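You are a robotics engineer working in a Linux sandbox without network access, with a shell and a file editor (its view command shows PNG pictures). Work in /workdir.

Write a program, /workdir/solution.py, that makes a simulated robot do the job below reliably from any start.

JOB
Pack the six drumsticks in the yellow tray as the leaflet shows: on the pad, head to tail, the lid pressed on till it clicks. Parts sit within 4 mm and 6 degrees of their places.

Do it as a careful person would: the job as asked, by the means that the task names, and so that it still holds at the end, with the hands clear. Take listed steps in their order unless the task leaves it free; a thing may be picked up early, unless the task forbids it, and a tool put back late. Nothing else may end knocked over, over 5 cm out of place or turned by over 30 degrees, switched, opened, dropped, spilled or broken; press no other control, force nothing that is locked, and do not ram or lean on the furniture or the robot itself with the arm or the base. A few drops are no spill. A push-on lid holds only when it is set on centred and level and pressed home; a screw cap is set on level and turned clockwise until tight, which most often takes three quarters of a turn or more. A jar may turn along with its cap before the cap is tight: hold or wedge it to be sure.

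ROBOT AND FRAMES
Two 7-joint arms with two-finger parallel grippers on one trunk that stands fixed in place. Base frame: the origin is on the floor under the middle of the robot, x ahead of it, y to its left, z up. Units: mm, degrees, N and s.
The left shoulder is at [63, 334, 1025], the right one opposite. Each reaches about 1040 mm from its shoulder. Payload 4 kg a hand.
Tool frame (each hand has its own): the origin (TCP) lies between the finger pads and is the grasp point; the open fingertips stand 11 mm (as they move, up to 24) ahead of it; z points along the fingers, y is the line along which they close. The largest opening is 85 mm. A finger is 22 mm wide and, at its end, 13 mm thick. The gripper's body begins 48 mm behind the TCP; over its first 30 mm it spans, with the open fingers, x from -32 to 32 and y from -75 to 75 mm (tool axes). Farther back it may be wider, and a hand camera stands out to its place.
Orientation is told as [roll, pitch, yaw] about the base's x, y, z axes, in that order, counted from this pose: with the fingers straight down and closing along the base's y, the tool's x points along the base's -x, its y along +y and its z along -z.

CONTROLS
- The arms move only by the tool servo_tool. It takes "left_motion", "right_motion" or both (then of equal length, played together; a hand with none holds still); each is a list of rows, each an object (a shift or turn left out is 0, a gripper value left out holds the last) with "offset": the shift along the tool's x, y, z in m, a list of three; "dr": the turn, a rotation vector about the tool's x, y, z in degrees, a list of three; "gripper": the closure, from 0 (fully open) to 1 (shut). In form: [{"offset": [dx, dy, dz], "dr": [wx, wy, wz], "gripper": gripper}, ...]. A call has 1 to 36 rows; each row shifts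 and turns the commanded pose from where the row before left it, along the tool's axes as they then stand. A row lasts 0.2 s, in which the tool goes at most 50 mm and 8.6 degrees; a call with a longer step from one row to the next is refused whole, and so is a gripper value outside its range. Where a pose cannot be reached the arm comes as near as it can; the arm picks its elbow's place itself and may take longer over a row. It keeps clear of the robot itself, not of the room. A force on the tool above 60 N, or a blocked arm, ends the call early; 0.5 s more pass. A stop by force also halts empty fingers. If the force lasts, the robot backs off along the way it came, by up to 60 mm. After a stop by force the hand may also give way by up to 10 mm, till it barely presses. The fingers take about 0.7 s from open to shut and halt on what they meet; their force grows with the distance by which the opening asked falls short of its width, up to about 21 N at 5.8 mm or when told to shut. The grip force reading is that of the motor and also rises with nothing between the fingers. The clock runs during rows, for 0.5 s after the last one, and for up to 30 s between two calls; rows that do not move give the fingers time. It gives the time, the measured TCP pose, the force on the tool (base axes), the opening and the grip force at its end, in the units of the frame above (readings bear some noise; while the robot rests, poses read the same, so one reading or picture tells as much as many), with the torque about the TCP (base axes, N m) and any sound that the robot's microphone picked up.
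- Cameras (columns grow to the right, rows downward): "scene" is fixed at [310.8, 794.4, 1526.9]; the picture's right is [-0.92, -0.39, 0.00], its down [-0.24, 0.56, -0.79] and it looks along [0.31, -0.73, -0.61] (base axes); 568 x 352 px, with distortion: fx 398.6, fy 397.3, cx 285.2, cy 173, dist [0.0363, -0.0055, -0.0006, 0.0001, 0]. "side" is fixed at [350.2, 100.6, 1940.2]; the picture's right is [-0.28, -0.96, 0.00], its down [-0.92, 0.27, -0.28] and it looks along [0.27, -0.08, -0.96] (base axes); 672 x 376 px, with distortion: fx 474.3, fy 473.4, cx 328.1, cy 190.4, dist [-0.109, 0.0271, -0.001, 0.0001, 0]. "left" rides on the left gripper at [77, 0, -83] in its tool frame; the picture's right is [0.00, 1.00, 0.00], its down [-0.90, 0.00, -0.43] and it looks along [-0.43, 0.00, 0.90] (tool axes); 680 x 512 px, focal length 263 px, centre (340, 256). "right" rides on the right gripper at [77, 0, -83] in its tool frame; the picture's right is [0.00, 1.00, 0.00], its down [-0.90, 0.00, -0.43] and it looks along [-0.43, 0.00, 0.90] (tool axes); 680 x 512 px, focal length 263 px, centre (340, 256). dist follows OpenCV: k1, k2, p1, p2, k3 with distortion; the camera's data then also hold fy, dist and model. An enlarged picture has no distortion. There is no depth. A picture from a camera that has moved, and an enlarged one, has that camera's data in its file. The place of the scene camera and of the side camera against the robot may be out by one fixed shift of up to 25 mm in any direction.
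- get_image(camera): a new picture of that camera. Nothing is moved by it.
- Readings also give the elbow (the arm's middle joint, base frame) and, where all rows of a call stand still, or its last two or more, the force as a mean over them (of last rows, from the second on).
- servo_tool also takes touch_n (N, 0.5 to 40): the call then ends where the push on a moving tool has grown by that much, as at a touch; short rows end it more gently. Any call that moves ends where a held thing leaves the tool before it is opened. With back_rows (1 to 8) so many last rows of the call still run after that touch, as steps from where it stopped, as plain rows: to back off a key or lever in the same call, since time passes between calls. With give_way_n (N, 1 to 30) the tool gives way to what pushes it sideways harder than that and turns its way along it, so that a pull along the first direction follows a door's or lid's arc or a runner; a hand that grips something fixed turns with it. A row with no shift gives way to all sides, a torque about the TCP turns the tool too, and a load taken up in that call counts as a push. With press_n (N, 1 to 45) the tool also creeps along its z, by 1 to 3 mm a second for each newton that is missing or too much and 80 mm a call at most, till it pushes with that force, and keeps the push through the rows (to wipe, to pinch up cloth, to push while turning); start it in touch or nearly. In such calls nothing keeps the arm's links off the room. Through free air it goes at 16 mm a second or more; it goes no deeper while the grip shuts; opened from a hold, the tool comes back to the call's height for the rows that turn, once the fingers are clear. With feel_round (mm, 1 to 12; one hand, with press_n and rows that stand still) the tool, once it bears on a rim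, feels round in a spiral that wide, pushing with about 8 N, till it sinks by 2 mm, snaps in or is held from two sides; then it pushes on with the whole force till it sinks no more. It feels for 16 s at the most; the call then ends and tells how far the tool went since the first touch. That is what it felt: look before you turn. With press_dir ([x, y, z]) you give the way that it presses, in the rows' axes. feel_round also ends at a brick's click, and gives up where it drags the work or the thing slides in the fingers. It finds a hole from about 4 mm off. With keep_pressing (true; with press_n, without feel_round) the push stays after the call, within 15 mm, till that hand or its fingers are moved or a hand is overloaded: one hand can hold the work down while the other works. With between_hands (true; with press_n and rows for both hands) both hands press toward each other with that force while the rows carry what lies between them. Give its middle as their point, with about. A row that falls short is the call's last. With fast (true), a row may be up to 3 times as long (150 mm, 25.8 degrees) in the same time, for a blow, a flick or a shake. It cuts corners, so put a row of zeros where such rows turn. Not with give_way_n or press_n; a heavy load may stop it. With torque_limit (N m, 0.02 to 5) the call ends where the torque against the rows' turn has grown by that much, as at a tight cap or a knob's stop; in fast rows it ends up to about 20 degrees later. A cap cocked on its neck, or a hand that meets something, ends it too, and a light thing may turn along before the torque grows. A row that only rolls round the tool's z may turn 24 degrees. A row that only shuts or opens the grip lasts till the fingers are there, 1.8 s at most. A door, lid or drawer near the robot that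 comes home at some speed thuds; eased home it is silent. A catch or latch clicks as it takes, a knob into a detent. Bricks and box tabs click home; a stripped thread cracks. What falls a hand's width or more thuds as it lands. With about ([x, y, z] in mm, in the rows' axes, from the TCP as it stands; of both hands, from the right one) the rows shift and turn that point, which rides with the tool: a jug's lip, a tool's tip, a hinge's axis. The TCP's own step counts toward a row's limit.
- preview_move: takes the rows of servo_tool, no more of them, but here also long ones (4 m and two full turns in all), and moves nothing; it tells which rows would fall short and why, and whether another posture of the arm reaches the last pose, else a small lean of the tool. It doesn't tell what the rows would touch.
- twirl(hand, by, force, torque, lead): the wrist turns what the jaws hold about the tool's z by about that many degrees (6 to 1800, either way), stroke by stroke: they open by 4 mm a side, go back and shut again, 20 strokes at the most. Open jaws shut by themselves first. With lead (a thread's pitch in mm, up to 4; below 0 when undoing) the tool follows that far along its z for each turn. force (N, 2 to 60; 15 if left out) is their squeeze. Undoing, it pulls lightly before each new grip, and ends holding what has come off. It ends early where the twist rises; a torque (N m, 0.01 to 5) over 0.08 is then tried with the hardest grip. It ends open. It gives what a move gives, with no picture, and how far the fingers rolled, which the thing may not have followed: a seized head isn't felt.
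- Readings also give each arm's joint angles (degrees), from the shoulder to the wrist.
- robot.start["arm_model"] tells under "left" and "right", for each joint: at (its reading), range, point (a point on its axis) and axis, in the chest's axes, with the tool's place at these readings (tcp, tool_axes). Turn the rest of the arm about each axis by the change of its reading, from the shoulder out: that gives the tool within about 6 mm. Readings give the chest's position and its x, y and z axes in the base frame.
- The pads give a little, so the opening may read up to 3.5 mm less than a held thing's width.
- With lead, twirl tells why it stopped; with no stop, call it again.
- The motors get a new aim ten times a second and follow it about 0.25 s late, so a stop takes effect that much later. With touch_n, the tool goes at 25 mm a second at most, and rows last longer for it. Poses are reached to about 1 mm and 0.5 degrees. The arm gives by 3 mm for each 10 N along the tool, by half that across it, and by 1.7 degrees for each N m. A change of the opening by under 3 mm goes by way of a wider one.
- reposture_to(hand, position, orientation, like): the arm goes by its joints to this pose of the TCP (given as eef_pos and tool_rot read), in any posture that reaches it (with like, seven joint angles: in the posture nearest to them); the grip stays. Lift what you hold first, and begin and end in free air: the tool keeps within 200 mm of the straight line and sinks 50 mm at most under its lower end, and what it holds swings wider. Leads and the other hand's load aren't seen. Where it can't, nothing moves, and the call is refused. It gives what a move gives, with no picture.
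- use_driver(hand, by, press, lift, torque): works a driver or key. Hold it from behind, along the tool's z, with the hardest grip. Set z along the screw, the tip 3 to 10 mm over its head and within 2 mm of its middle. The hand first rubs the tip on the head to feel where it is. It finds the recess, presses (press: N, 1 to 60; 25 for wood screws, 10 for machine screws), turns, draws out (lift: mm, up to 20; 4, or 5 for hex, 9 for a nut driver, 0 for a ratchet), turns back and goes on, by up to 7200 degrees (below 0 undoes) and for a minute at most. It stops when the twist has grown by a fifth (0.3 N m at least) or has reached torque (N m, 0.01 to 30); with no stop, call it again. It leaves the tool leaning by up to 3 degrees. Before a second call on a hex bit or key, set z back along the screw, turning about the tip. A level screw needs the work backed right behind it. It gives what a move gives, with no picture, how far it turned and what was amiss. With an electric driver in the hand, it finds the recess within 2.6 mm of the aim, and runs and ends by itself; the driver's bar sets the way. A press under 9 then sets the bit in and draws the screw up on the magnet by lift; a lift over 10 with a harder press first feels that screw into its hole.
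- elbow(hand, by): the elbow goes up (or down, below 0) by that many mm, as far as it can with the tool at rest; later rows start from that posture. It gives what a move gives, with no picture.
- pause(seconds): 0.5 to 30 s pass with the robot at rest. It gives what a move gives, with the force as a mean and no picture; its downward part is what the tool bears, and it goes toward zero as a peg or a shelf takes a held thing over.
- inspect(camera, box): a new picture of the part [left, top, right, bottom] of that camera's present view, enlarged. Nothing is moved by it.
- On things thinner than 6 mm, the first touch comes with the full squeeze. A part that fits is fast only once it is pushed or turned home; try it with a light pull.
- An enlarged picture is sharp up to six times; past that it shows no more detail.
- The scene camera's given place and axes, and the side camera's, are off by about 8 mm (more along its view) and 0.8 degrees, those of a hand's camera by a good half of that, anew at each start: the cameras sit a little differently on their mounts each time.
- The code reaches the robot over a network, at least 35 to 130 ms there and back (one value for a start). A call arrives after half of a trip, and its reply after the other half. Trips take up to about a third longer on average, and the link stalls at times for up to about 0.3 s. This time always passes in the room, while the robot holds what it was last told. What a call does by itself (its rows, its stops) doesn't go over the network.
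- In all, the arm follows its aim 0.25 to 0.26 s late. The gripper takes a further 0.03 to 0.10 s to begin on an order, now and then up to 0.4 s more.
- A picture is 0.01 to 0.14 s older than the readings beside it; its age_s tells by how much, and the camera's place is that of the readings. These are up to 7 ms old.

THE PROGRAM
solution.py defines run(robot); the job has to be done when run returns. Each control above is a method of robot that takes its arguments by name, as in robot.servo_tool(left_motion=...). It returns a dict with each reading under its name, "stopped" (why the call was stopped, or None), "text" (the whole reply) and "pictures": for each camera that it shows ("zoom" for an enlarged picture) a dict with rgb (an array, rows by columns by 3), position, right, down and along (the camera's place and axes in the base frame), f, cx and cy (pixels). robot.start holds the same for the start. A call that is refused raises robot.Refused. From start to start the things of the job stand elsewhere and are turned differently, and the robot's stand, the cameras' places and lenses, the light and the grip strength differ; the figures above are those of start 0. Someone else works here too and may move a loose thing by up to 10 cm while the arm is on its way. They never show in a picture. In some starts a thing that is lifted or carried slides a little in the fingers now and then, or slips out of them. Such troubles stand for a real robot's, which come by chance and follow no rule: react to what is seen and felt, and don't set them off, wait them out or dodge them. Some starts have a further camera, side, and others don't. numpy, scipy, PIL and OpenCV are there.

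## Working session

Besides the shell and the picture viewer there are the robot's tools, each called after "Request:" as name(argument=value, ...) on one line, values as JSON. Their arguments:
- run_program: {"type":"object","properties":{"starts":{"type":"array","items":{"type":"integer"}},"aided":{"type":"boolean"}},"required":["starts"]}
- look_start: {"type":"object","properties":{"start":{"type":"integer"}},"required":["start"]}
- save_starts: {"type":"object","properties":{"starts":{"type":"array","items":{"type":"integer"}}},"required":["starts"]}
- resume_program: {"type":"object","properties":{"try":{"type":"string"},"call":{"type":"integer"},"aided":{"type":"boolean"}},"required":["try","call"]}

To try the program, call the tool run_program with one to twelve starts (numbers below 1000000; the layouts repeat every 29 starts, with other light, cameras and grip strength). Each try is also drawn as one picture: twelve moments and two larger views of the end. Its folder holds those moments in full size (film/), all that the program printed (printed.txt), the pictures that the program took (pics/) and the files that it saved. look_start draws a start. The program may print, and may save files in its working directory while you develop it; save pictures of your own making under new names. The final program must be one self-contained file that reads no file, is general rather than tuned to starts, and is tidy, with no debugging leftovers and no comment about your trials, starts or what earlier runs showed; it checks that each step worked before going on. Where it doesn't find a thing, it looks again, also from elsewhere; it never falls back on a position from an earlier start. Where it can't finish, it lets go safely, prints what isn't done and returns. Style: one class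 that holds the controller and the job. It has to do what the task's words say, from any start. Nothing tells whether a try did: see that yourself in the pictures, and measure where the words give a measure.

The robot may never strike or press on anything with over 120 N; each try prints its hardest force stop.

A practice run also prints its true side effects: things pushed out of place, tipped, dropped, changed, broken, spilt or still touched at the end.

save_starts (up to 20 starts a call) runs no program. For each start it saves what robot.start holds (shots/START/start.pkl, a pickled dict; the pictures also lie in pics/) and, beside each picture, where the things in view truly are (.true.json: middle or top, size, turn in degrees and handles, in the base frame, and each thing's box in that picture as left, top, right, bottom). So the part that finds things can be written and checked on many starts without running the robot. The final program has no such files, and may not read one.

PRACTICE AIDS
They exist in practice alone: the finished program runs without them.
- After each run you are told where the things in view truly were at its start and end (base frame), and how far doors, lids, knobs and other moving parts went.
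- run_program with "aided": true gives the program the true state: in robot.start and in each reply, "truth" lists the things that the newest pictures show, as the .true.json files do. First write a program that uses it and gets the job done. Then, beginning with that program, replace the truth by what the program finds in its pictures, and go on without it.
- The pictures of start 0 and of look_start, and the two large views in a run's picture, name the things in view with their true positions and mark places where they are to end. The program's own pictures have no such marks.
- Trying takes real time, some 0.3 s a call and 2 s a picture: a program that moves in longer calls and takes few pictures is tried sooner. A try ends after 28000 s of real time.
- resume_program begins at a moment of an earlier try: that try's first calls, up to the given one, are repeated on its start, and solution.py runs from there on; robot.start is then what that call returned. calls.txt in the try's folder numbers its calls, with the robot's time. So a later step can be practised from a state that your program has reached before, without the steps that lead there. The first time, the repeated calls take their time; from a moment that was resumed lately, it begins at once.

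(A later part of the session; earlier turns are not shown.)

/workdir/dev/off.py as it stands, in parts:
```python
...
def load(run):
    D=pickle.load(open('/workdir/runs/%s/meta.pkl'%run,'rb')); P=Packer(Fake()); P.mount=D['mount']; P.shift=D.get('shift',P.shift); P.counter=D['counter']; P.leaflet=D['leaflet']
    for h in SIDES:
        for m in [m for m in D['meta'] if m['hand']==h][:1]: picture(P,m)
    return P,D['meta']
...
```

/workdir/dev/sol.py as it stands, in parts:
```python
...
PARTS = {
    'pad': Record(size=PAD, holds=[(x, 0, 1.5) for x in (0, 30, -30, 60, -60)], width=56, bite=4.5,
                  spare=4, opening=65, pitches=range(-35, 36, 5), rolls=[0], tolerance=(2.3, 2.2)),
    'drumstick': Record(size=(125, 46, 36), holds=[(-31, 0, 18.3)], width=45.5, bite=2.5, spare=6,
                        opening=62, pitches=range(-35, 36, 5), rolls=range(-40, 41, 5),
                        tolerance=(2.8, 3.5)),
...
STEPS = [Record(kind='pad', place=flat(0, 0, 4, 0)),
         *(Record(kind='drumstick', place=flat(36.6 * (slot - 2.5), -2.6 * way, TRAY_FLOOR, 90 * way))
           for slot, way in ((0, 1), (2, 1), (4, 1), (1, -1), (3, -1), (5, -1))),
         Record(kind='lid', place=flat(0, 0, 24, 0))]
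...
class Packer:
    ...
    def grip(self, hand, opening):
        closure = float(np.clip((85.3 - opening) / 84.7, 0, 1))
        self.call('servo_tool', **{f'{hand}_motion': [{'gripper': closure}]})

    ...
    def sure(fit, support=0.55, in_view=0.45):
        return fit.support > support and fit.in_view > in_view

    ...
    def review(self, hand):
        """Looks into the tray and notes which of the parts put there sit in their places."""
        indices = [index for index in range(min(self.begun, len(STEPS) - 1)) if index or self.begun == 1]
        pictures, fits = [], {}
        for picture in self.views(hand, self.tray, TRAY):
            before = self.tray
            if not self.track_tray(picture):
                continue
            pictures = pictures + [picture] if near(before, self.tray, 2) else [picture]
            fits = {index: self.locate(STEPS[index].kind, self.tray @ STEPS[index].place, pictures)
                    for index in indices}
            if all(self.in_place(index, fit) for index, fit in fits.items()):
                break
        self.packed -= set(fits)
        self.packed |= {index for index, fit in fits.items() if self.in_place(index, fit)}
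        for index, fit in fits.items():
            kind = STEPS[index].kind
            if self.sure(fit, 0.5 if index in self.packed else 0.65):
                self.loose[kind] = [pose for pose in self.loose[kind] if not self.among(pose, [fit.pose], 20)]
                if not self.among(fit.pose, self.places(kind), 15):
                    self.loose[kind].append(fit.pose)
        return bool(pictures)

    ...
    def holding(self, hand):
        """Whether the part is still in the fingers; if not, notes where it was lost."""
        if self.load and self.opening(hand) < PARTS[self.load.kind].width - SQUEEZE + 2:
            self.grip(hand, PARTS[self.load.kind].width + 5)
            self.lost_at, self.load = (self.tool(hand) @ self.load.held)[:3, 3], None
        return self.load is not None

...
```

```bash
cd /workdir/dev && cat > chk.py <<'E'
import sys,numpy as np
w=lambda a:(a+180)%360-180
for line in sys.stdin:
    if not line.strip(): continue
    name,rest=line.split(':'); P=np.array([[float(v) for v in p.split()] for p in rest.split(';')])
    t,pad,D,lid=P[0],P[1],P[2:8],P[8]
    def loc(p):
        a=np.radians(t[2]); d=p[:2]-t[:2]; return np.array([d[0]*np.cos(a)+d[1]*np.sin(a),-d[0]*np.sin(a)+d[1]*np.cos(a),w(p[2]-t[2])])
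    L=np.array(sorted((loc(p) for p in D),key=lambda l:l[0])); way=np.array([1,-1]*3)
    e=np.c_[L[:,0]-(np.arange(6)-2.5)*36.6,L[:,1]+2*way,w(L[:,2]-90*way)]
    f=lambda p:'%.1f/%.0f'%(np.hypot(*loc(p)[:2]),abs(w(2*loc(p)[2])/2))
    print(name,'drum mm',np.hypot(e[:,0],e[:,1]).round(1),'max deg',np.abs(e[:,2]).max(),'pad',f(pad),'lid',f(lid))
E
python chk.py <<'E'
1012: 668 169 152;668 169 -29;684 162 -119;716 142 61;748 128 -119;623 197 -119;587 210 61;651 175 61;668 169 151
1013: 611 52 -4;612 52 -4;703 47 -94;665 45 86;556 56 -94;630 50 -94;518 57 86;592 49 85;611 52 -4
1014: 690 141 -179;691 141 -179;708 145 -89;780 146 -88;598 137 91;637 142 -89;745 140 91;672 138 91;690 141 -179
1015: 617 26 -38;617 26 -38;601 35 52;575 62 -128;631 17 -128;690 -29 -129;658 -10 51;543 81 51;617 26 142
1016: 631 101 120;631 100 -60;583 179 30;605 149 -150;677 24 -150;641 86 -150;657 53 29;619 115 30;631 101 120
1017: 719 90 85;718 91 -96;723 181 -5;718 69 173;710 -1 174;725 145 174;718 109 -6;712 35 -6;719 90 -95
1018: 632 28 134;632 28 -46;566 92 43;594 68 -137;646 16 -136;696 -37 -136;668 -12 43;618 39 43;632 28 134
1019: 575 -18 -91;575 -18 -92;571 -72 -1;579 37 179;575 -37 179;574 -109 179;574 74 -2;572 1 -1;575 -18 89
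1020: 575 9 99;575 9 -81;569 63 -171;580 -45 9;591 -81 -171;578 -8 -171;569 26 9;557 99 9;575 9 99
1021: 591 133 168;591 132 -12;609 131 -102;537 146 -102;573 135 78;645 122 78;681 115 -102;501 150 78;591 133 168
1022: 596 95 -2;595 94 179;688 96 -92;577 94 88;541 98 -92;615 95 -92;651 92 88;504 94 88;596 95 178
1023: 657 4 3;656 4 -177;748 11 -87;711 4 93;567 -3 94;675 5 -88;638 0 93;601 5 -86;657 4 -177
E
cd ..; head -c 1500 runs/036_start1014/calls.txt; for d in runs/036_*; do echo $d $(grep -c . $d/calls.txt) $(grep -ci "left the tool" $d/calls.txt) $(grep -ci "thud" $d/calls.txt); done
```

```text
1012 drum mm [1.7 0.7 1.1 0.8 2.6 0.8] max deg 1.0 pad 0.0/1 lid 0.0/1
1013 drum mm [1.7 1.9 2.4 2.8 1.3 0.8] max deg 1.0 pad 1.0/0 lid 0.0/0
1014 drum mm [2.  0.1 1.7 0.7 1.9 0.7] max deg 1.0 pad 1.0/0 lid 0.0/0
1015 drum mm [0.7 0.6 0.8 1.8 1.2 0.4] max deg 1.0 pad 0.0/0 lid 0.0/0
1016 drum mm [1.9 0.6 0.9 1.4 0.6 0.6] max deg 1.0 pad 1.0/0 lid 0.0/0
1017 drum mm [3.  0.5 2.9 0.8 0.9 2. ] max deg 2.0 pad 1.4/1 lid 0.0/0
1018 drum mm [1.2 1.1 0.3 0.8 1.6 1.1] max deg 1.0 pad 0.0/0 lid 0.0/0
1019 drum mm [0.8 1.1 1.5 1.8 1.3 1.5] max deg 1.0 pad 0.0/1 lid 0.0/0
1020 drum mm [0.3 1.7 2.  1.4 0.8 1.7] max deg 0.0 pad 0.0/0 lid 0.0/0
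1021 drum mm [0.9 2.5 0.4 0.4 0.8 0.1] max deg 0.0 pad 1.0/0 lid 0.0/0
1022 drum mm [2.2 0.9 0.7 1.5 0.9 2.2] max deg 0.0 pad 1.4/1 lid 0.0/0
1023 drum mm [1.3 2.2 1.3 2.  1.3 0.3] max deg 1.0 pad 1.0/0 lid 0.0/0
1 5.6 s servo_tool
2 12.2 s servo_tool
3 12.3 s get_image
4 14.4 s servo_tool
5 14.5 s get_image
6 16.6 s servo_tool
7 16.6 s get_image
8 19.3 s servo_tool
9 22.7 s servo_tool
10 22.8 s get_image
11 25.6 s servo_tool
12 25.7 s get_image
13 27.6 s servo_tool
14 27.7 s get_image
15 43.3 s servo_tool
16 43.4 s get_image
17 45.5 s servo_tool
18 45.6 s get_image
19 49.3 s servo_tool
20 49.4 s get_image
21 53.0 s servo_tool
22 53.1 s get_image
23 55.8 s servo_tool
24 55.9 s get_image
25 58.3 s servo_tool
26 58.4 s get_image
27 63.1 s servo_tool
28 67.8 s servo_tool
29 67.9 s get_image
30 70.6 s servo_tool
31 70.7 s get_image
32 73.2 s servo_tool
33 73.3 s get_image
34 76.8 s servo_tool
35 76.9 s get_image
36 79.6 s servo_tool
37 79.7 s get_image
38 82.9 s servo_tool
39 83.0 s get_image
40 91.0 s preview_move
41 92.2 s servo_tool
42 94.4 s servo_tool
43 94.5 s get_image
44 96.4 s servo_tool
45 98.6 s servo_tool
46 99.3 s servo_tool
47 100.2 s servo_tool
48 101.0 s servo_tool
49 101.0 s get_image
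50 102.1 s servo_tool
51 103.7 s servo_tool
52 106.9 s servo_tool
53 107.0 s get_image
54 108.4 s servo_tool
55 110.4 s servo_tool
56 111.2 s servo_tool
57 112.0 s servo_tool
58 112.1 s get_image
59 113.6 s servo_tool
60 114.6 s servo_tool
61 114.7 s get_image
62 115.8 s servo_tool
63 117.6 s servo_tool
64 120.8 s servo_tool
65 120.9 s get_image
66 124.5 s servo_tool
67 124.5 s preview_move
68 125.7 s servo_tool
69 128.3 s servo_tool
70 128.4 s get_image
71 130.3 s servo_tool
72 132.5 s servruns/036_start1012 269 0 0
runs/036_start1013 307 0 0
runs/036_start1014 327 0 0
runs/036_start1015 258 0 0
runs/036_start1016 244 0 0
runs/036_start1017 261 0 0
runs/036_start1018 249 0 0
runs/036_start1019 258 0 0
runs/036_start1020 270 0 0
runs/036_start1021 267 0 0
runs/036_start1022 237 0 0
runs/036_start1023 299 0 0
```

```bash
cd /workdir && for d in runs/036_*; do echo $d previews $(grep -c preview $d/calls.txt) pics $(ls $d/pics/*.png | wc -l); done; cat runs/036_start1014/pics/$(ls runs/036_start1014/pics | grep json | tail -1) | head -c 900; cut -d' ' -f4- runs/036_*/calls.txt | sort | uniq -c
```

```text
runs/036_start1012 previews 8 pics 73
runs/036_start1013 previews 9 pics 86
runs/036_start1014 previews 10 pics 90
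runs/036_start1015 previews 8 pics 72
runs/036_start1016 previews 8 pics 69
runs/036_start1017 previews 8 pics 73
runs/036_start1018 previews 8 pics 70
runs/036_start1019 previews 9 pics 73
runs/036_start1020 previews 8 pics 72
runs/036_start1021 previews 9 pics 79
runs/036_start1022 previews 8 pics 69
runs/036_start1023 previews 9 pics 81
{"position": [768.5, 144.5, 1018.1], "right": [0.0179, -0.9993, 0.031], "down": [-0.9021, -0.0028, 0.4316], "along": [-0.4312, -0.0357, -0.9015], "f": 262.6, "cx": 340.0, "cy": 256.0, "age_s": 0.039}    859 get_image
    102 preview_move
      2 reposture_to
   2283 servo_tool
```

View /workdir/runs/036_start1014/film.png

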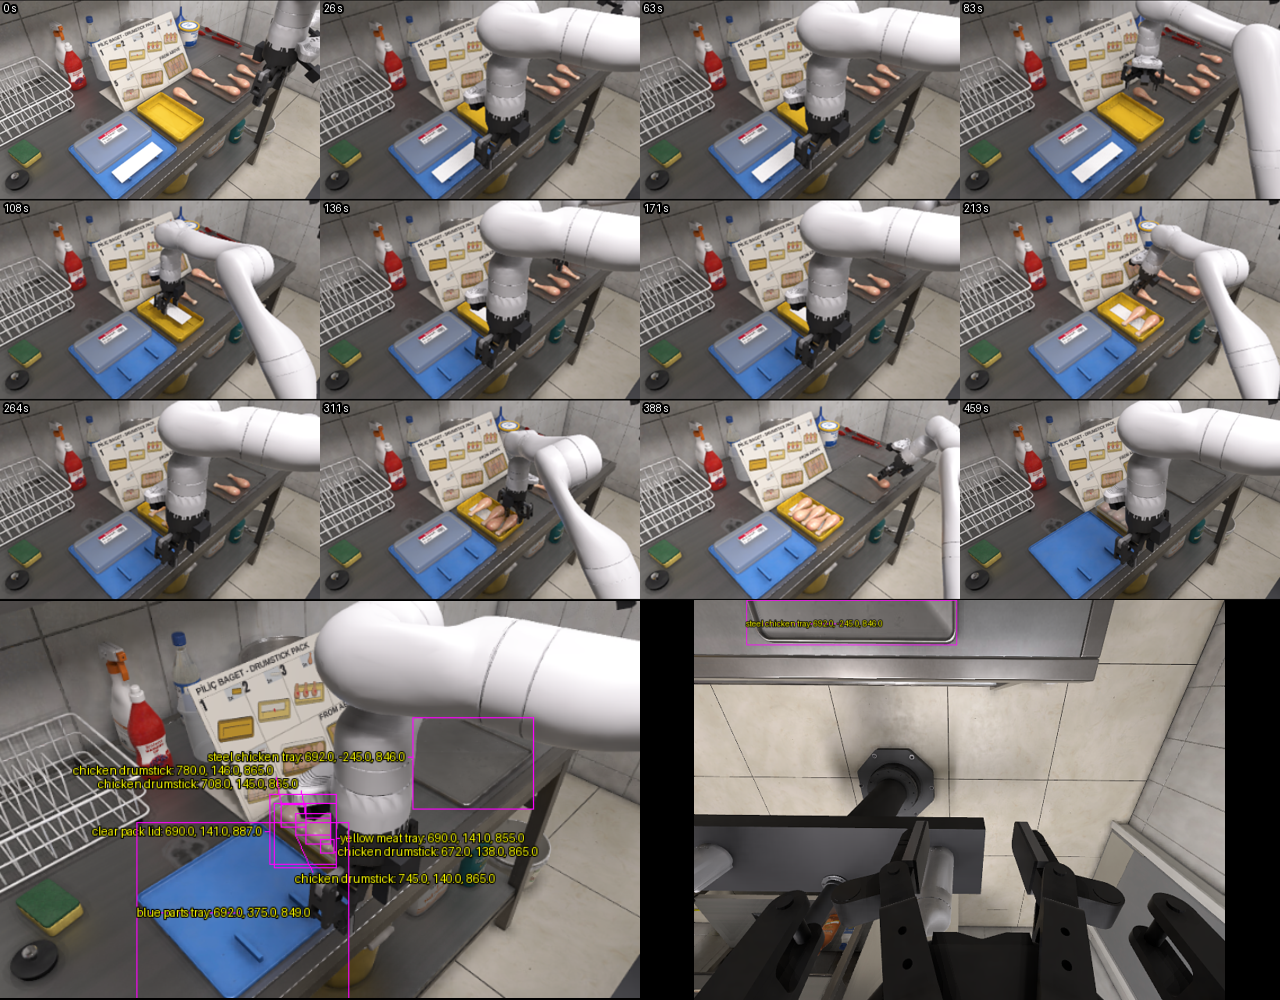

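```bash
cd /workdir/dev && python - <<'E'
s=open('sol.py').read()
def rep(a,b):
    global s
    assert s.count(a)==1,(s.count(a),a)
    s=s.replace(a,b)
rep("""            self.grip(hand, PARTS[self.load.kind].width + 5)
""","""            print(f'A {self.load.kind} has slipped out of the fingers.')
            self.grip(hand, PARTS[self.load.kind].width + 5)
""")
rep("""            kind = STEPS[index].kind
            if self.sure(fit, 0.5 if index in self.packed else 0.65):
""","""            kind = STEPS[index].kind
            if index not in self.packed:
                print(f'Part {index + 1}, a {kind}, is not in its place yet.')
            if self.sure(fit, 0.5 if index in self.packed else 0.65):
""")
open('sol.py','w').write(s)
E
python -c "import sol" && cp sol.py ../solution.py && md5sum ../solution.py
```

```text
196710a72af4f340746c7b21e6ffd3df  ../solution.py
```

Request:
run_program(starts=[1024,1025,1026,1027,1028,1029,1030,1031,1032,1033,1034,1035])

```text
start 1024: the program ran to its end; ended at 419 s after 290 calls; force stops 0; side effects: none; picture: runs/037_start1024/film.png
truly, at the start (base frame, mm): yellow meat tray middle [631.0, 15.0, 855.0], turned 19.0 degrees; white soaker pad middle [557.0, 325.0, 859.0], turned -90.0 degrees; chicken drumstick middle [576.0, -207.0, 862.0], turned 7.0 degrees; chicken drumstick middle [556.0, -308.0, 862.0], turned 32.0 degrees; chicken drumstick middle [671.0, -468.0, 858.0], turned -7.0 degrees; chicken drumstick middle [710.0, -209.0, 862.0], turned -174.0 degrees; chicken drumstick middle [708.0, -297.0, 862.0], turned 9.0 degrees; chicken drumstick middle [709.0, -384.0, 862.0], turned -6.0 degrees; clear pack lid middle [692.0, 325.0, 867.0], turned -90.0 degrees; steel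 chicken tray middle [642.0, -295.0, 846.0], turned -90.0 degrees; blue parts tray middle [642.0, 325.0, 849.0], turned -90.0 degrees
truly, at the end (base frame, mm): yellow meat tray middle [631.0, 15.0, 855.0], turned 19.0 degrees; white soaker pad middle [630.0, 16.0, 845.0], turned -161.0 degrees; chicken drumstick middle [645.0, 23.0, 865.0], turned -70.0 degrees; chicken drumstick middle [684.0, 31.0, 865.0], turned 109.0 degrees; chicken drumstick middle [715.0, 46.0, 865.0], turned -71.0 degrees; chicken drumstick middle [578.0, -2.0, 865.0], turned -71.0 degrees; chicken drumstick middle [545.0, -18.0, 865.0], turned 109.0 degrees; chicken drumstick middle [615.0, 6.0, 865.0], turned 109.0 degrees; clear pack lid middle [631.0, 15.0, 887.0], turned 19.0 degrees; blue parts tray middle [642.0, 325.0, 849.0], turned -90.0 degrees; steel chicken tray middle [642.0, -295.0, 846.0], turned -90.0 degrees
Six drumsticks are packed on the pad and the lid has clicked.

start 1025: the program ran to its end; ended at 402 s after 270 calls; force stops 0; side effects: none; picture: runs/037_start1025/film.png
truly, at the start (base frame, mm): yellow meat tray middle [615.0, 46.0, 855.0], turned -149.0 degrees; white soaker pad middle [564.0, 410.0, 859.0], turned -86.0 degrees; chicken drumstick middle [576.0, -157.0, 862.0], turned 7.0 degrees; chicken drumstick middle [567.0, -259.0, 862.0], turned -177.0 degrees; chicken drumstick middle [578.0, -332.0, 862.0], turned 176.0 degrees; chicken drumstick middle [710.0, -159.0, 862.0], turned -174.0 degrees; chicken drumstick middle [708.0, -247.0, 862.0], turned 9.0 degrees; chicken drumstick middle [709.0, -334.0, 862.0], turned -6.0 degrees; clear pack lid middle [698.0, 419.0, 867.0], turned -86.0 degrees; blue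 parts tray middle [648.0, 416.0, 849.0], turned -86.0 degrees
truly, at the end (base frame, mm): yellow meat tray middle [616.0, 47.0, 855.0], turned -149.0 degrees; white soaker pad middle [617.0, 46.0, 845.0], turned -149.0 degrees; chicken drumstick middle [694.0, 94.0, 865.0], turned -59.0 degrees; chicken drumstick middle [570.0, 20.0, 865.0], turned -60.0 degrees; chicken drumstick middle [539.0, -1.0, 865.0], turned 121.0 degrees; chicken drumstick middle [632.0, 58.0, 865.0], turned -59.0 degrees; chicken drumstick middle [603.0, 35.0, 865.0], turned 121.0 degrees; chicken drumstick middle [665.0, 72.0, 865.0], turned 121.0 degrees; clear pack lid middle [616.0, 47.0, 887.0], turned 31.0 degrees; blue parts tray middle [648.0, 416.0, 849.0], turned -86.0 degrees; steel chicken tray middle [642.0, -245.0, 846.0], turned -90.0 degrees
Six drumsticks are packed on the pad and the lid has clicked.

start 1026: the program ran to its end; ended at 540 s after 384 calls; force stops 0; side effects: none; picture: runs/037_start1026/film.png
truly, at the start (base frame, mm): yellow meat tray middle [622.0, 31.0, 855.0], turned 1.0 degrees; white soaker pad middle [557.0, 375.0, 859.0], turned -90.0 degrees; chicken drumstick middle [576.0, -157.0, 862.0], turned 7.0 degrees; chicken drumstick middle [574.0, -245.0, 862.0], turned -12.0 degrees; chicken drumstick middle [578.0, -332.0, 862.0], turned 176.0 degrees; chicken drumstick middle [710.0, -159.0, 862.0], turned -174.0 degrees; chicken drumstick middle [708.0, -247.0, 862.0], turned 9.0 degrees; chicken drumstick middle [623.0, -440.0, 858.0], turned -8.0 degrees; clear pack lid middle [692.0, 375.0, 867.0], turned -90.0 degrees; steel chicken tray middle [642.0, -245.0, 846.0], turned -90.0 degrees
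truly, at the end (base frame, mm): yellow meat tray middle [623.0, 31.0, 855.0], turned 1.0 degrees; white soaker pad middle [623.0, 31.0, 845.0], turned -179.0 degrees; chicken drumstick middle [713.0, 33.0, 865.0], turned -89.0 degrees; chicken drumstick middle [677.0, 28.0, 865.0], turned 91.0 degrees; chicken drumstick middle [531.0, 28.0, 865.0], turned 91.0 degrees; chicken drumstick middle [641.0, 32.0, 865.0], turned -89.0 degrees; chicken drumstick middle [605.0, 28.0, 865.0], turned 91.0 degrees; chicken drumstick middle [568.0, 33.0, 865.0], turned -89.0 degrees; clear pack lid middle [623.0, 31.0, 887.0], turned 1.0 degrees; blue parts tray middle [642.0, 375.0, 849.0], turned -90.0 degrees; steel chicken tray middle [642.0, -245.0, 846.0], turned -90.0 degrees
A drumstick has slipped out of the fingers.
Part 7, a drumstick, is not in its place yet.
Part 4, a drumstick, is not in its place yet.
Part 6, a drumstick, is not in its place yet.
Part 7, a drumstick, is not in its place yet.
Six drumsticks are packed on the pad and the lid has clicked.

start 1027: the program ran to its end; ended at 367 s after 260 calls; force stops 0; side effects: none; picture: runs/037_start1027/film.png
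truly, at the start (base frame, mm): yellow meat tray middle [607.0, 62.0, 855.0], turned -172.0 degrees; white soaker pad middle [557.0, 325.0, 859.0], turned -90.0 degrees; chicken drumstick middle [659.0, -82.0, 858.0], turned 12.0 degrees; chicken drumstick middle [574.0, -295.0, 862.0], turned -12.0 degrees; chicken drumstick middle [578.0, -382.0, 862.0], turned 176.0 degrees; chicken drumstick middle [710.0, -209.0, 862.0], turned -174.0 degrees; chicken drumstick middle [708.0, -297.0, 862.0], turned 9.0 degrees; chicken drumstick middle [709.0, -384.0, 862.0], turned -6.0 degrees; clear pack lid middle [692.0, 325.0, 867.0], turned -90.0 degrees; blue parts tray middle [642.0, 325.0, 849.0], turned -90.0 degrees; steel chicken tray middle [642.0, -295.0, 846.0], turned -90.0 degrees
truly, at the end (base frame, mm): yellow meat tray middle [606.0, 62.0, 855.0], turned -172.0 degrees; white soaker pad middle [606.0, 62.0, 845.0], turned -172.0 degrees; chicken drumstick middle [696.0, 76.0, 865.0], turned -82.0 degrees; chicken drumstick middle [660.0, 69.0, 865.0], turned 98.0 degrees; chicken drumstick middle [589.0, 59.0, 865.0], turned 97.0 degrees; chicken drumstick middle [625.0, 66.0, 865.0], turned -83.0 degrees; chicken drumstick middle [516.0, 46.0, 865.0], turned 98.0 degrees; chicken drumstick middle [550.0, 58.0, 865.0], turned -82.0 degrees; clear pack lid middle [606.0, 62.0, 887.0], turned 8.0 degrees; blue parts tray middle [642.0, 325.0, 849.0], turned -90.0 degrees; steel chicken tray middle [642.0, -295.0, 846.0], turned -90.0 degrees
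Six drumsticks are packed on the pad and the lid has clicked.

start 1028: the program ran to its end; ended at 346 s after 249 calls; force stops 0; side effects: none; picture: runs/037_start1028/film.png
truly, at the start (base frame, mm): yellow meat tray middle [675.0, -9.0, 855.0], turned 28.0 degrees; white soaker pad middle [609.0, 348.0, 859.0], turned -91.0 degrees; chicken drumstick middle [626.0, -207.0, 862.0], turned 7.0 degrees; chicken drumstick middle [624.0, -295.0, 862.0], turned -12.0 degrees; chicken drumstick middle [628.0, -382.0, 862.0], turned 176.0 degrees; chicken drumstick middle [760.0, -209.0, 862.0], turned -174.0 degrees; chicken drumstick middle [758.0, -297.0, 862.0], turned 9.0 degrees; chicken drumstick middle [759.0, -384.0, 862.0], turned -6.0 degrees; clear pack lid middle [744.0, 346.0, 867.0], turned -91.0 degrees; blue parts tray middle [694.0, 347.0, 849.0], turned -91.0 degrees; steel chicken tray middle [692.0, -295.0, 846.0], turned -90.0 degrees
truly, at the end (base frame, mm): yellow meat tray middle [679.0, -7.0, 855.0], turned 29.0 degrees; white soaker pad middle [679.0, -6.0, 845.0], turned 29.0 degrees; chicken drumstick middle [758.0, 40.0, 865.0], turned -61.0 degrees; chicken drumstick middle [630.0, -30.0, 865.0], turned -63.0 degrees; chicken drumstick middle [597.0, -52.0, 865.0], turned 118.0 degrees; chicken drumstick middle [728.0, 19.0, 865.0], turned 118.0 degrees; chicken drumstick middle [664.0, -18.0, 865.0], turned 119.0 degrees; chicken drumstick middle [691.0, 4.0, 865.0], turned -61.0 degrees; clear pack lid middle [679.0, -7.0, 887.0], turned -152.0 degrees; blue parts tray middle [694.0, 347.0, 849.0], turned -91.0 degrees; steel chicken tray middle [692.0, -295.0, 846.0], turned -90.0 degrees
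Six drumsticks are packed on the pad and the lid has clicked.

start 1029: the program ran to its end; ended at 375 s after 247 calls; force stops 0; side effects: none; picture: runs/037_start1029/film.png
truly, at the start (base frame, mm): yellow meat tray middle [638.0, 6.0, 855.0], turned -171.0 degrees; white soaker pad middle [557.0, 275.0, 859.0], turned -90.0 degrees; chicken drumstick middle [576.0, -257.0, 862.0], turned 7.0 degrees; chicken drumstick middle [574.0, -345.0, 862.0], turned -12.0 degrees; chicken drumstick middle [578.0, -432.0, 862.0], turned 176.0 degrees; chicken drumstick middle [710.0, -259.0, 862.0], turned -174.0 degrees; chicken drumstick middle [708.0, -347.0, 862.0], turned 9.0 degrees; chicken drumstick middle [709.0, -434.0, 862.0], turned -6.0 degrees; clear pack lid middle [692.0, 275.0, 867.0], turned -90.0 degrees; steel chicken tray middle [642.0, -345.0, 846.0], turned -90.0 degrees; blue parts tray middle [642.0, 275.0, 849.0], turned -90.0 degrees
truly, at the end (base frame, mm): yellow meat tray middle [640.0, 5.0, 855.0], turned -171.0 degrees; white soaker pad middle [640.0, 6.0, 845.0], turned -171.0 degrees; chicken drumstick middle [730.0, 22.0, 865.0], turned -81.0 degrees; chicken drumstick middle [694.0, 13.0, 865.0], turned 99.0 degrees; chicken drumstick middle [622.0, 1.0, 865.0], turned 99.0 degrees; chicken drumstick middle [658.0, 9.0, 865.0], turned -81.0 degrees; chicken drumstick middle [550.0, -13.0, 865.0], turned 98.0 degrees; chicken drumstick middle [586.0, 0.0, 865.0], turned -81.0 degrees; clear pack lid middle [640.0, 5.0, 887.0], turned 9.0 degrees; steel chicken tray middle [642.0, -345.0, 846.0], turned -90.0 degrees; blue parts tray middle [642.0, 275.0, 849.0], turned -90.0 degrees
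truly, parts that move: bucket handle turns from 93 (shut) to -93 (open) degrees: 93 at the start, 93 to 93 on the way, 93 at the end
Six drumsticks are packed on the pad and the lid has clicked.

start 1030: the program ran to its end; ended at 739 s after 508 calls; force stops 0; side effects: none; picture: runs/037_start1030/film.png
truly, at the start (base frame, mm): yellow meat tray middle [633.0, 12.0, 855.0], turned -128.0 degrees; white soaker pad middle [557.0, 325.0, 859.0], turned -90.0 degrees; chicken drumstick middle [576.0, -207.0, 862.0], turned 7.0 degrees; chicken drumstick middle [574.0, -295.0, 862.0], turned -12.0 degrees; chicken drumstick middle [578.0, -382.0, 862.0], turned 176.0 degrees; chicken drumstick middle [699.0, -480.0, 858.0], turned -173.0 degrees; chicken drumstick middle [708.0, -297.0, 862.0], turned 9.0 degrees; chicken drumstick middle [709.0, -384.0, 862.0], turned -6.0 degrees; clear pack lid middle [692.0, 325.0, 867.0], turned -90.0 degrees; steel chicken tray middle [642.0, -295.0, 846.0], turned -90.0 degrees
truly, at the end (base frame, mm): yellow meat tray middle [641.0, 2.0, 855.0], turned -128.0 degrees; white soaker pad middle [641.0, 4.0, 845.0], turned -128.0 degrees; chicken drumstick middle [695.0, 76.0, 865.0], turned -38.0 degrees; chicken drumstick middle [677.0, 46.0, 865.0], turned 140.0 degrees; chicken drumstick middle [584.0, -71.0, 865.0], turned 142.0 degrees; chicken drumstick middle [630.0, -13.0, 865.0], turned 142.0 degrees; chicken drumstick middle [604.0, -40.0, 865.0], turned -37.0 degrees; chicken drumstick middle [649.0, 17.0, 865.0], turned -37.0 degrees; clear pack lid middle [641.0, 2.0, 887.0], turned 52.0 degrees; blue parts tray middle [642.0, 325.0, 849.0], turned -90.0 degrees; steel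 chicken tray middle [642.0, -295.0, 846.0], turned -90.0 degrees
A pad has slipped out of the fingers.
Part 1, a pad, is not in its place yet.
Part 1, a pad, is not in its place yet.
Part 1, a pad, is not in its place yet.
Part 2, a drumstick, is not in its place yet.
Part 7, a drumstick, is not in its place yet.
Part 2, a drumstick, is not in its place yet.
Part 7, a drumstick, is not in its place yet.
Part 2, a drumstick, is not in its place yet.
Part 7, a drumstick, is not in its place yet.
Part 2, a drumstick, is not in its place yet.
Part 7, a drumstick, is not in its place yet.
Part 2, a drumstick, is not in its place yet.
Part 7, a drumstick, is not in its place yet.
Part 2, a drumstick, is not in its place yet.
Part 7, a drumstick, is not in its place yet.
Part 2, a drumstick, is not in its place yet.
Part 7, a drumstick, is not in its place yet.
Part 7, a drumstick, is not in its place yet.
Six drumsticks are packed on the pad and the lid has clicked.

start 1031: the program ran to its end; ended at 476 s after 337 calls; force stops 0; side effects: none; picture: runs/037_start1031/film.png
truly, at the start (base frame, mm): yellow meat tray middle [641.0, 58.0, 855.0], turned -74.0 degrees; white soaker pad middle [607.0, 375.0, 859.0], turned -90.0 degrees; chicken drumstick middle [626.0, -157.0, 862.0], turned 7.0 degrees; chicken drumstick middle [624.0, -245.0, 862.0], turned -12.0 degrees; chicken drumstick middle [760.0, -415.0, 858.0], turned -2.0 degrees; chicken drumstick middle [760.0, -159.0, 862.0], turned -174.0 degrees; chicken drumstick middle [758.0, -247.0, 862.0], turned 9.0 degrees; chicken drumstick middle [759.0, -334.0, 862.0], turned -6.0 degrees; clear pack lid middle [742.0, 375.0, 867.0], turned -90.0 degrees; blue parts tray middle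 [692.0, 375.0, 849.0], turned -90.0 degrees
truly, at the end (base frame, mm): yellow meat tray middle [641.0, 58.0, 855.0], turned -74.0 degrees; white soaker pad middle [641.0, 59.0, 845.0], turned -74.0 degrees; chicken drumstick middle [649.0, 41.0, 865.0], turned -164.0 degrees; chicken drumstick middle [669.0, -29.0, 865.0], turned -163.0 degrees; chicken drumstick middle [614.0, 148.0, 865.0], turned 16.0 degrees; chicken drumstick middle [627.0, 111.0, 865.0], turned -164.0 degrees; chicken drumstick middle [632.0, 76.0, 865.0], turned 16.0 degrees; chicken drumstick middle [654.0, 5.0, 865.0], turned 16.0 degrees; clear pack lid middle [641.0, 58.0, 887.0], turned 106.0 degrees; blue parts tray middle [692.0, 375.0, 849.0], turned -90.0 degrees; steel chicken tray middle [692.0, -245.0, 846.0], turned -90.0 degrees
A drumstick has slipped out of the fingers.
A drumstick has slipped out of the fingers.
Six drumsticks are packed on the pad and the lid has clicked.

start 1032: the program ran to its end; ended at 353 s after 252 calls; force stops 0; side effects: none; picture: runs/037_start1032/film.png
truly, at the start (base frame, mm): yellow meat tray middle [569.0, 5.0, 855.0], turned -87.0 degrees; white soaker pad middle [554.0, 356.0, 859.0], turned -86.0 degrees; chicken drumstick middle [576.0, -207.0, 862.0], turned 7.0 degrees; chicken drumstick middle [574.0, -295.0, 862.0], turned -12.0 degrees; chicken drumstick middle [578.0, -382.0, 862.0], turned 176.0 degrees; chicken drumstick middle [708.0, -80.0, 858.0], turned 85.0 degrees; chicken drumstick middle [708.0, -297.0, 862.0], turned 9.0 degrees; chicken drumstick middle [605.0, -510.0, 858.0], turned -165.0 degrees; clear pack lid middle [689.0, 366.0, 867.0], turned -86.0 degrees; steel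 chicken tray middle [642.0, -295.0, 846.0], turned -90.0 degrees; blue parts tray middle [639.0, 362.0, 849.0], turned -86.0 degrees
truly, at the end (base frame, mm): yellow meat tray middle [570.0, 5.0, 855.0], turned -87.0 degrees; white soaker pad middle [570.0, 4.0, 845.0], turned -87.0 degrees; chicken drumstick middle [563.0, 96.0, 865.0], turned 2.0 degrees; chicken drumstick middle [570.0, -50.0, 865.0], turned 3.0 degrees; chicken drumstick middle [576.0, -86.0, 865.0], turned -178.0 degrees; chicken drumstick middle [569.0, 59.0, 865.0], turned -178.0 degrees; chicken drumstick middle [566.0, 22.0, 865.0], turned 3.0 degrees; chicken drumstick middle [574.0, -12.0, 865.0], turned -177.0 degrees; clear pack lid middle [570.0, 5.0, 887.0], turned 92.0 degrees; blue parts tray middle [639.0, 362.0, 849.0], turned -86.0 degrees; steel chicken tray middle [642.0, -295.0, 846.0], turned -90.0 degrees
truly, parts that move: bucket handle turns from 93 (shut) to -93 (open) degrees: 93 at the start, 93 to 93 on the way, 93 at the end
Six drumsticks are packed on the pad and the lid has clicked.

start 1033: the program ran to its end; ended at 462 s after 321 calls; force stops 0; side effects: none; picture: runs/037_start1033/film.png
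truly, at the start (base frame, mm): yellow meat tray middle [641.0, 125.0, 855.0], turned -117.0 degrees; white soaker pad middle [565.0, 457.0, 859.0], turned -83.0 degrees; chicken drumstick middle [576.0, -107.0, 862.0], turned 7.0 degrees; chicken drumstick middle [574.0, -195.0, 862.0], turned -12.0 degrees; chicken drumstick middle [578.0, -282.0, 862.0], turned 176.0 degrees; chicken drumstick middle [710.0, -109.0, 862.0], turned -174.0 degrees; chicken drumstick middle [708.0, -197.0, 862.0], turned 9.0 degrees; chicken drumstick middle [709.0, -284.0, 862.0], turned -6.0 degrees; clear pack lid middle [699.0, 474.0, 867.0], turned -83.0 degrees; steel chicken tray middle [642.0, -195.0, 846.0], turned -90.0 degrees; blue parts tray middle [649.0, 468.0, 849.0], turned -83.0 degrees
truly, at the end (base frame, mm): yellow meat tray middle [639.0, 123.0, 855.0], turned -117.0 degrees; white soaker pad middle [639.0, 124.0, 845.0], turned -117.0 degrees; chicken drumstick middle [665.0, 173.0, 865.0], turned 152.0 degrees; chicken drumstick middle [679.0, 205.0, 865.0], turned -28.0 degrees; chicken drumstick middle [613.0, 74.0, 865.0], turned -28.0 degrees; chicken drumstick middle [633.0, 106.0, 865.0], turned 153.0 degrees; chicken drumstick middle [600.0, 41.0, 865.0], turned 153.0 degrees; chicken drumstick middle [644.0, 139.0, 865.0], turned -26.0 degrees; clear pack lid middle [639.0, 123.0, 887.0], turned 63.0 degrees; blue parts tray middle [649.0, 468.0, 849.0], turned -83.0 degrees; steel chicken tray middle [642.0, -195.0, 846.0], turned -90.0 degrees
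A lid has slipped out of the fingers.
Six drumsticks are packed on the pad and the lid has clicked.

start 1034: the program ran to its end; ended at 429 s after 307 calls; force stops 0; side effects: none; picture: runs/037_start1034/film.png
truly, at the start (base frame, mm): yellow meat tray middle [632.0, 32.0, 855.0], turned 2.0 degrees; white soaker pad middle [557.0, 325.0, 859.0], turned -90.0 degrees; chicken drumstick middle [530.0, -110.0, 858.0], turned 176.0 degrees; chicken drumstick middle [545.0, -226.0, 862.0], turned -110.0 degrees; chicken drumstick middle [604.0, -517.0, 858.0], turned -19.0 degrees; chicken drumstick middle [710.0, -209.0, 862.0], turned -174.0 degrees; chicken drumstick middle [708.0, -297.0, 862.0], turned 9.0 degrees; chicken drumstick middle [709.0, -384.0, 862.0], turned -6.0 degrees; clear pack lid middle [692.0, 325.0, 867.0], turned -90.0 degrees; steel chicken tray middle [642.0, -295.0, 846.0], turned -90.0 degrees; blue parts tray middle [642.0, 325.0, 849.0], turned -90.0 degrees
truly, at the end (base frame, mm): yellow meat tray middle [633.0, 31.0, 855.0], turned 2.0 degrees; white soaker pad middle [633.0, 31.0, 845.0], turned -178.0 degrees; chicken drumstick middle [725.0, 35.0, 865.0], turned -88.0 degrees; chicken drumstick middle [615.0, 30.0, 865.0], turned 92.0 degrees; chicken drumstick middle [688.0, 30.0, 865.0], turned 92.0 degrees; chicken drumstick middle [651.0, 32.0, 865.0], turned -88.0 degrees; chicken drumstick middle [542.0, 24.0, 865.0], turned 92.0 degrees; chicken drumstick middle [578.0, 32.0, 865.0], turned -88.0 degrees; clear pack lid middle [633.0, 31.0, 887.0], turned -178.0 degrees; blue parts tray middle [642.0, 325.0, 849.0], turned -90.0 degrees; steel chicken tray middle [642.0, -295.0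, 846.0], turned -90.0 degrees
Part 7, a drumstick, is not in its place yet.
Six drumsticks are packed on the pad and the lid has clicked.

start 1035: the program ran to its end; ended at 440 s after 318 calls; force stops 0; side effects: none; picture: runs/037_start1035/film.png
truly, at the start (base frame, mm): yellow meat tray middle [681.0, 9.0, 855.0], turned 24.0 degrees; white soaker pad middle [607.0, 325.0, 859.0], turned -90.0 degrees; chicken drumstick middle [626.0, -207.0, 862.0], turned 7.0 degrees; chicken drumstick middle [610.0, -333.0, 862.0], turned -144.0 degrees; chicken drumstick middle [716.0, -491.0, 858.0], turned -8.0 degrees; chicken drumstick middle [760.0, -209.0, 862.0], turned -174.0 degrees; chicken drumstick middle [758.0, -297.0, 862.0], turned 9.0 degrees; chicken drumstick middle [759.0, -384.0, 862.0], turned -6.0 degrees; clear pack lid middle [742.0, 325.0, 867.0], turned -90.0 degrees
truly, at the end (base frame, mm): yellow meat tray middle [681.0, 7.0, 855.0], turned 24.0 degrees; white soaker pad middle [680.0, 7.0, 845.0], turned 24.0 degrees; chicken drumstick middle [763.0, 48.0, 865.0], turned -66.0 degrees; chicken drumstick middle [598.0, -33.0, 865.0], turned 114.0 degrees; chicken drumstick middle [732.0, 26.0, 865.0], turned 114.0 degrees; chicken drumstick middle [697.0, 16.0, 865.0], turned -67.0 degrees; chicken drumstick middle [630.0, -13.0, 865.0], turned -67.0 degrees; chicken drumstick middle [665.0, -4.0, 865.0], turned 115.0 degrees; clear pack lid middle [681.0, 7.0, 887.0], turned -156.0 degrees; blue parts tray middle [692.0, 325.0, 849.0], turned -90.0 degrees; steel chicken tray middle [692.0, -295.0, 846.0], turned -90.0 degrees
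A drumstick has slipped out of the fingers.
A drumstick has slipped out of the fingers.
Part 6, a drumstick, is not in its place yet.
Six drumsticks are packed on the pad and the lid has clicked.
```

```bash
cd /workdir/dev && python chk.py <<'E'
1024: 631 15 19;630 16 -161;645 23 -70;684 31 109;715 46 -71;578 -2 -71;545 -18 109;615 6 109;631 15 19
1025: 616 47 -149;617 46 -149;694 94 -59;570 20 -60;539 -1 121;632 58 -59;603 35 121;665 72 121;616 47 31
1026: 623 31 1;623 31 -179;713 33 -89;677 28 91;531 28 91;641 32 -89;605 28 91;568 33 -89;623 31 1
1027: 606 62 -172;606 62 -172;696 76 -82;660 69 98;589 59 97;625 66 -83;516 46 98;550 58 -82;606 62 8
1028: 679 -7 29;679 -6 29;758 40 -61;630 -30 -63;597 -52 118;728 19 118;664 -18 119;691 4 -61;679 -7 -152
1029: 640 5 -171;640 6 -171;730 22 -81;694 13 99;622 1 99;658 9 -81;550 -13 98;586 0 -81;640 5 9
1030: 641 2 -128;641 4 -128;695 76 -38;677 46 140;584 -71 142;630 -13 142;604 -40 -37;649 17 -37;641 2 52
1031: 641 58 -74;641 59 -74;649 41 -164;669 -29 -163;614 148 16;627 111 -164;632 76 16;654 5 16;641 58 106
1032: 570 5 -87;570 4 -87;563 96 2;570 -50 3;576 -86 -178;569 59 -178;566 22 3;574 -12 -177;570 5 92
1033: 639 123 -117;639 124 -117;665 173 152;679 205 -28;613 74 -28;633 106 153;600 41 153;644 139 -26;639 123 63
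1034: 633 31 2;633 31 -178;725 35 -88;615 30 92;688 30 92;651 32 -88;542 24 92;578 32 -88;633 31 -178
1035: 681 7 24;680 7 24;763 48 -66;598 -33 114;732 26 114;697 16 -67;630 -13 -67;665 -4 115;681 7 -156
E
cd ..; grep -c preview runs/037_start1030/calls.txt; grep preview runs/037_start1030/calls.txt | tr '\n' ';'; ls runs/037_start1030/pics/*.png | wc -l
```

```text
1024 drum mm [1.3 1.1 1.3 2.7 0.4 2. ] max deg 1.0 pad 1.4/0 lid 0.0/0
1025 drum mm [1.9 1.8 1.4 1.9 2.1 0.9] max deg 1.0 pad 1.4/0 lid 0.0/0
1026 drum mm [0.8 1.  0.7 1.3 2.2 2.2] max deg 0.0 pad 0.0/0 lid 0.0/0
1027 drum mm [0.8 1.5 1.3 1.7 2.1 1.3] max deg 1.0 pad 0.0/0 lid 0.0/0
1028 drum mm [3.1 1.9 0.4 3.1 1.1 0.9] max deg 2.0 pad 1.0/0 lid 0.0/1
1029 drum mm [0.7 1.5 0.9 0.9 1.7 1.7] max deg 1.0 pad 1.0/0 lid 0.0/0
1030 drum mm [1.  2.1 1.8 1.5 1.6 2.3] max deg 2.0 pad 2.0/0 lid 0.0/0
1031 drum mm [2.6 0.9 2.2 1.  0.4 0.9] max deg 1.0 pad 1.0/0 lid 0.0/0
1032 drum mm [0.3 0.9 1.6 1.6 0.9 0.8] max deg 1.0 pad 1.0/0 lid 0.0/1
1033 drum mm [0.5 2.1 1.9 0.6 1.2 0.9] max deg 1.0 pad 1.0/0 lid 0.0/0
1034 drum mm [1.8 0.9 1.7 1.7 0.9 1.3] max deg 0.0 pad 0.0/0 lid 0.0/0
1035 drum mm [1.  0.5 1.7 0.3 1.5 2.1] max deg 1.0 pad 1.0/0 lid 0.0/0
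20
40 91.6 s preview_move;62 121.0 s preview_move;77 146.7 s preview_move;96 175.5 s preview_move;114 204.2 s preview_move;143 238.1 s preview_move;171 272.4 s preview_move;196 310.4 s preview_move;232 354.1 s preview_move;238 360.9 s preview_move;266 400.5 s preview_move;307 461.0 s preview_move;328 495.5 s preview_move;362 537.0 s preview_move;376 553.7 s preview_move;394 587.9 s preview_move;408 603.4 s preview_move;426 629.7 s preview_move;455 664.3 s preview_move;483 695.4 s preview_move;147
```

View /workdir/runs/037_start1030/film.png

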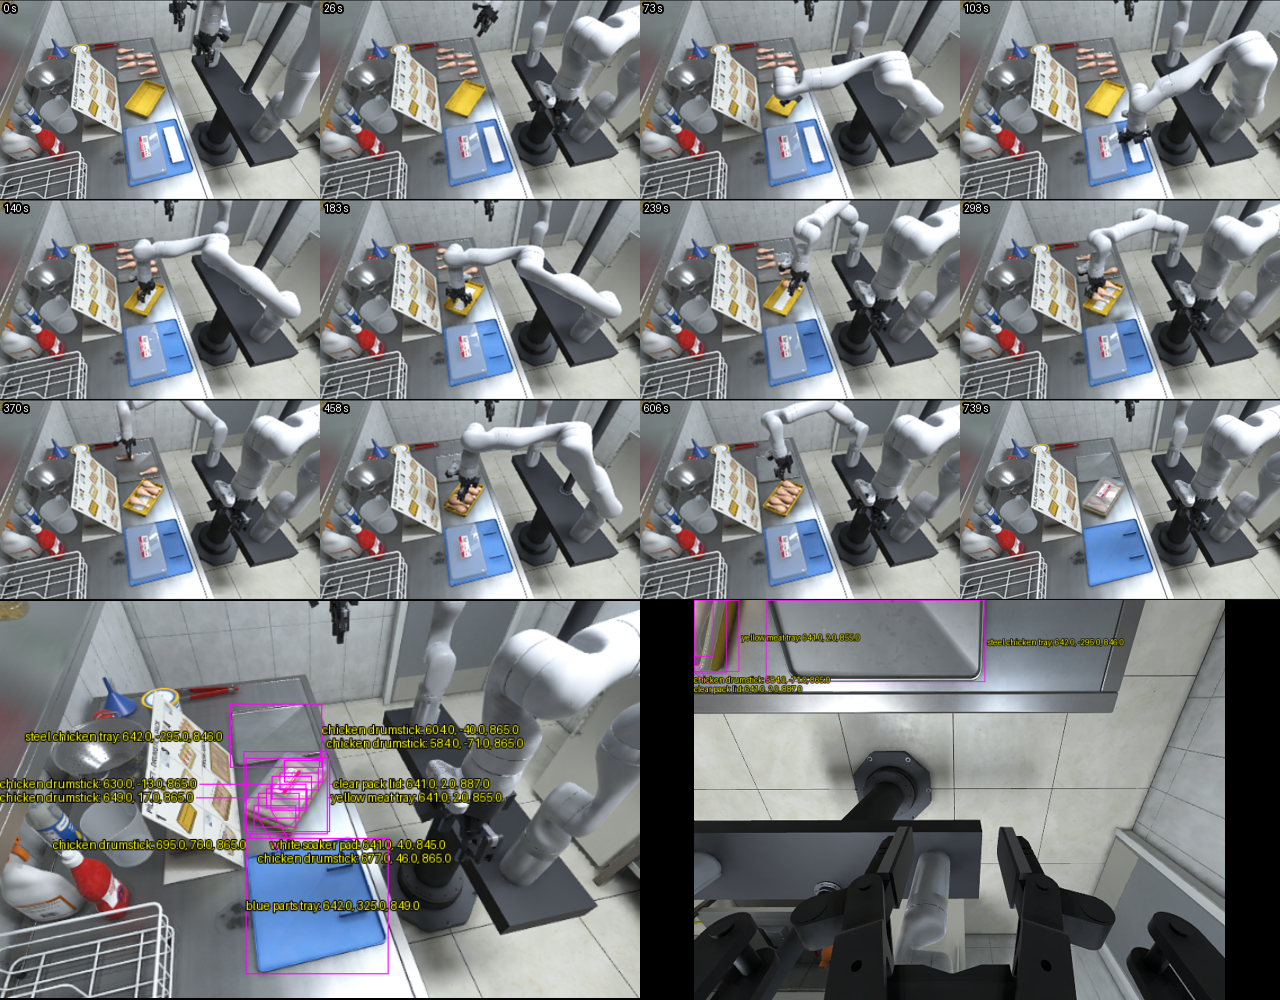

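```bash
cd /workdir && ls runs/037_start1030/pics/*.png | sed 's/.*\///; s/.png//' | awk -F_ '$1>280 && $1<460' | tr '\n' ' '; cat > dev/m2.py <<'E'
import sys,glob,cv2,numpy as np
run=sys.argv[1]; T=[]
for n in sys.argv[2].split(','):
    f=glob.glob(f'/workdir/runs/{run}/pics/{int(n):03d}_*.png')[0]; im=cv2.imread(f)[40:420,120:560]
    cv2.putText(im,f.split('/')[-1][:-4],(4,16),0,0.55,(0,255,255),1); T.append(im)
while len(T)%3: T.append(0*T[0])
cv2.imwrite('/workdir/view/a.png',np.vstack([np.hstack(T[i:i+3]) for i in range(0,len(T),3)]))
E
```

```text
281_right 285_right 290_right 295_right 299_right 304_left 309_left 314_left 320_left 326_left 331_left 335_left 337_left 339_left 341_left 344_left 348_left 350_left 352_left 354_left 357_left 359_left 361_left 363_left 365_left 370_right 376_right 381_right 384_right 389_right 393_right 395_right 397_right 399_right 401_right 406_right 408_right 410_right 412_right 414_right 416_right 420_right 422_right 424_right 427_right 429_right 431_right 433_right 435_right 439_right 441_right 443_right 445_right 447_right 449_right 454_right 456_right 458_right 
```

```bash
cd /workdir && python dev/m2.py 037_start1030 299,309,320,326,335,344,352,359,365
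```

```text
(no output)
```

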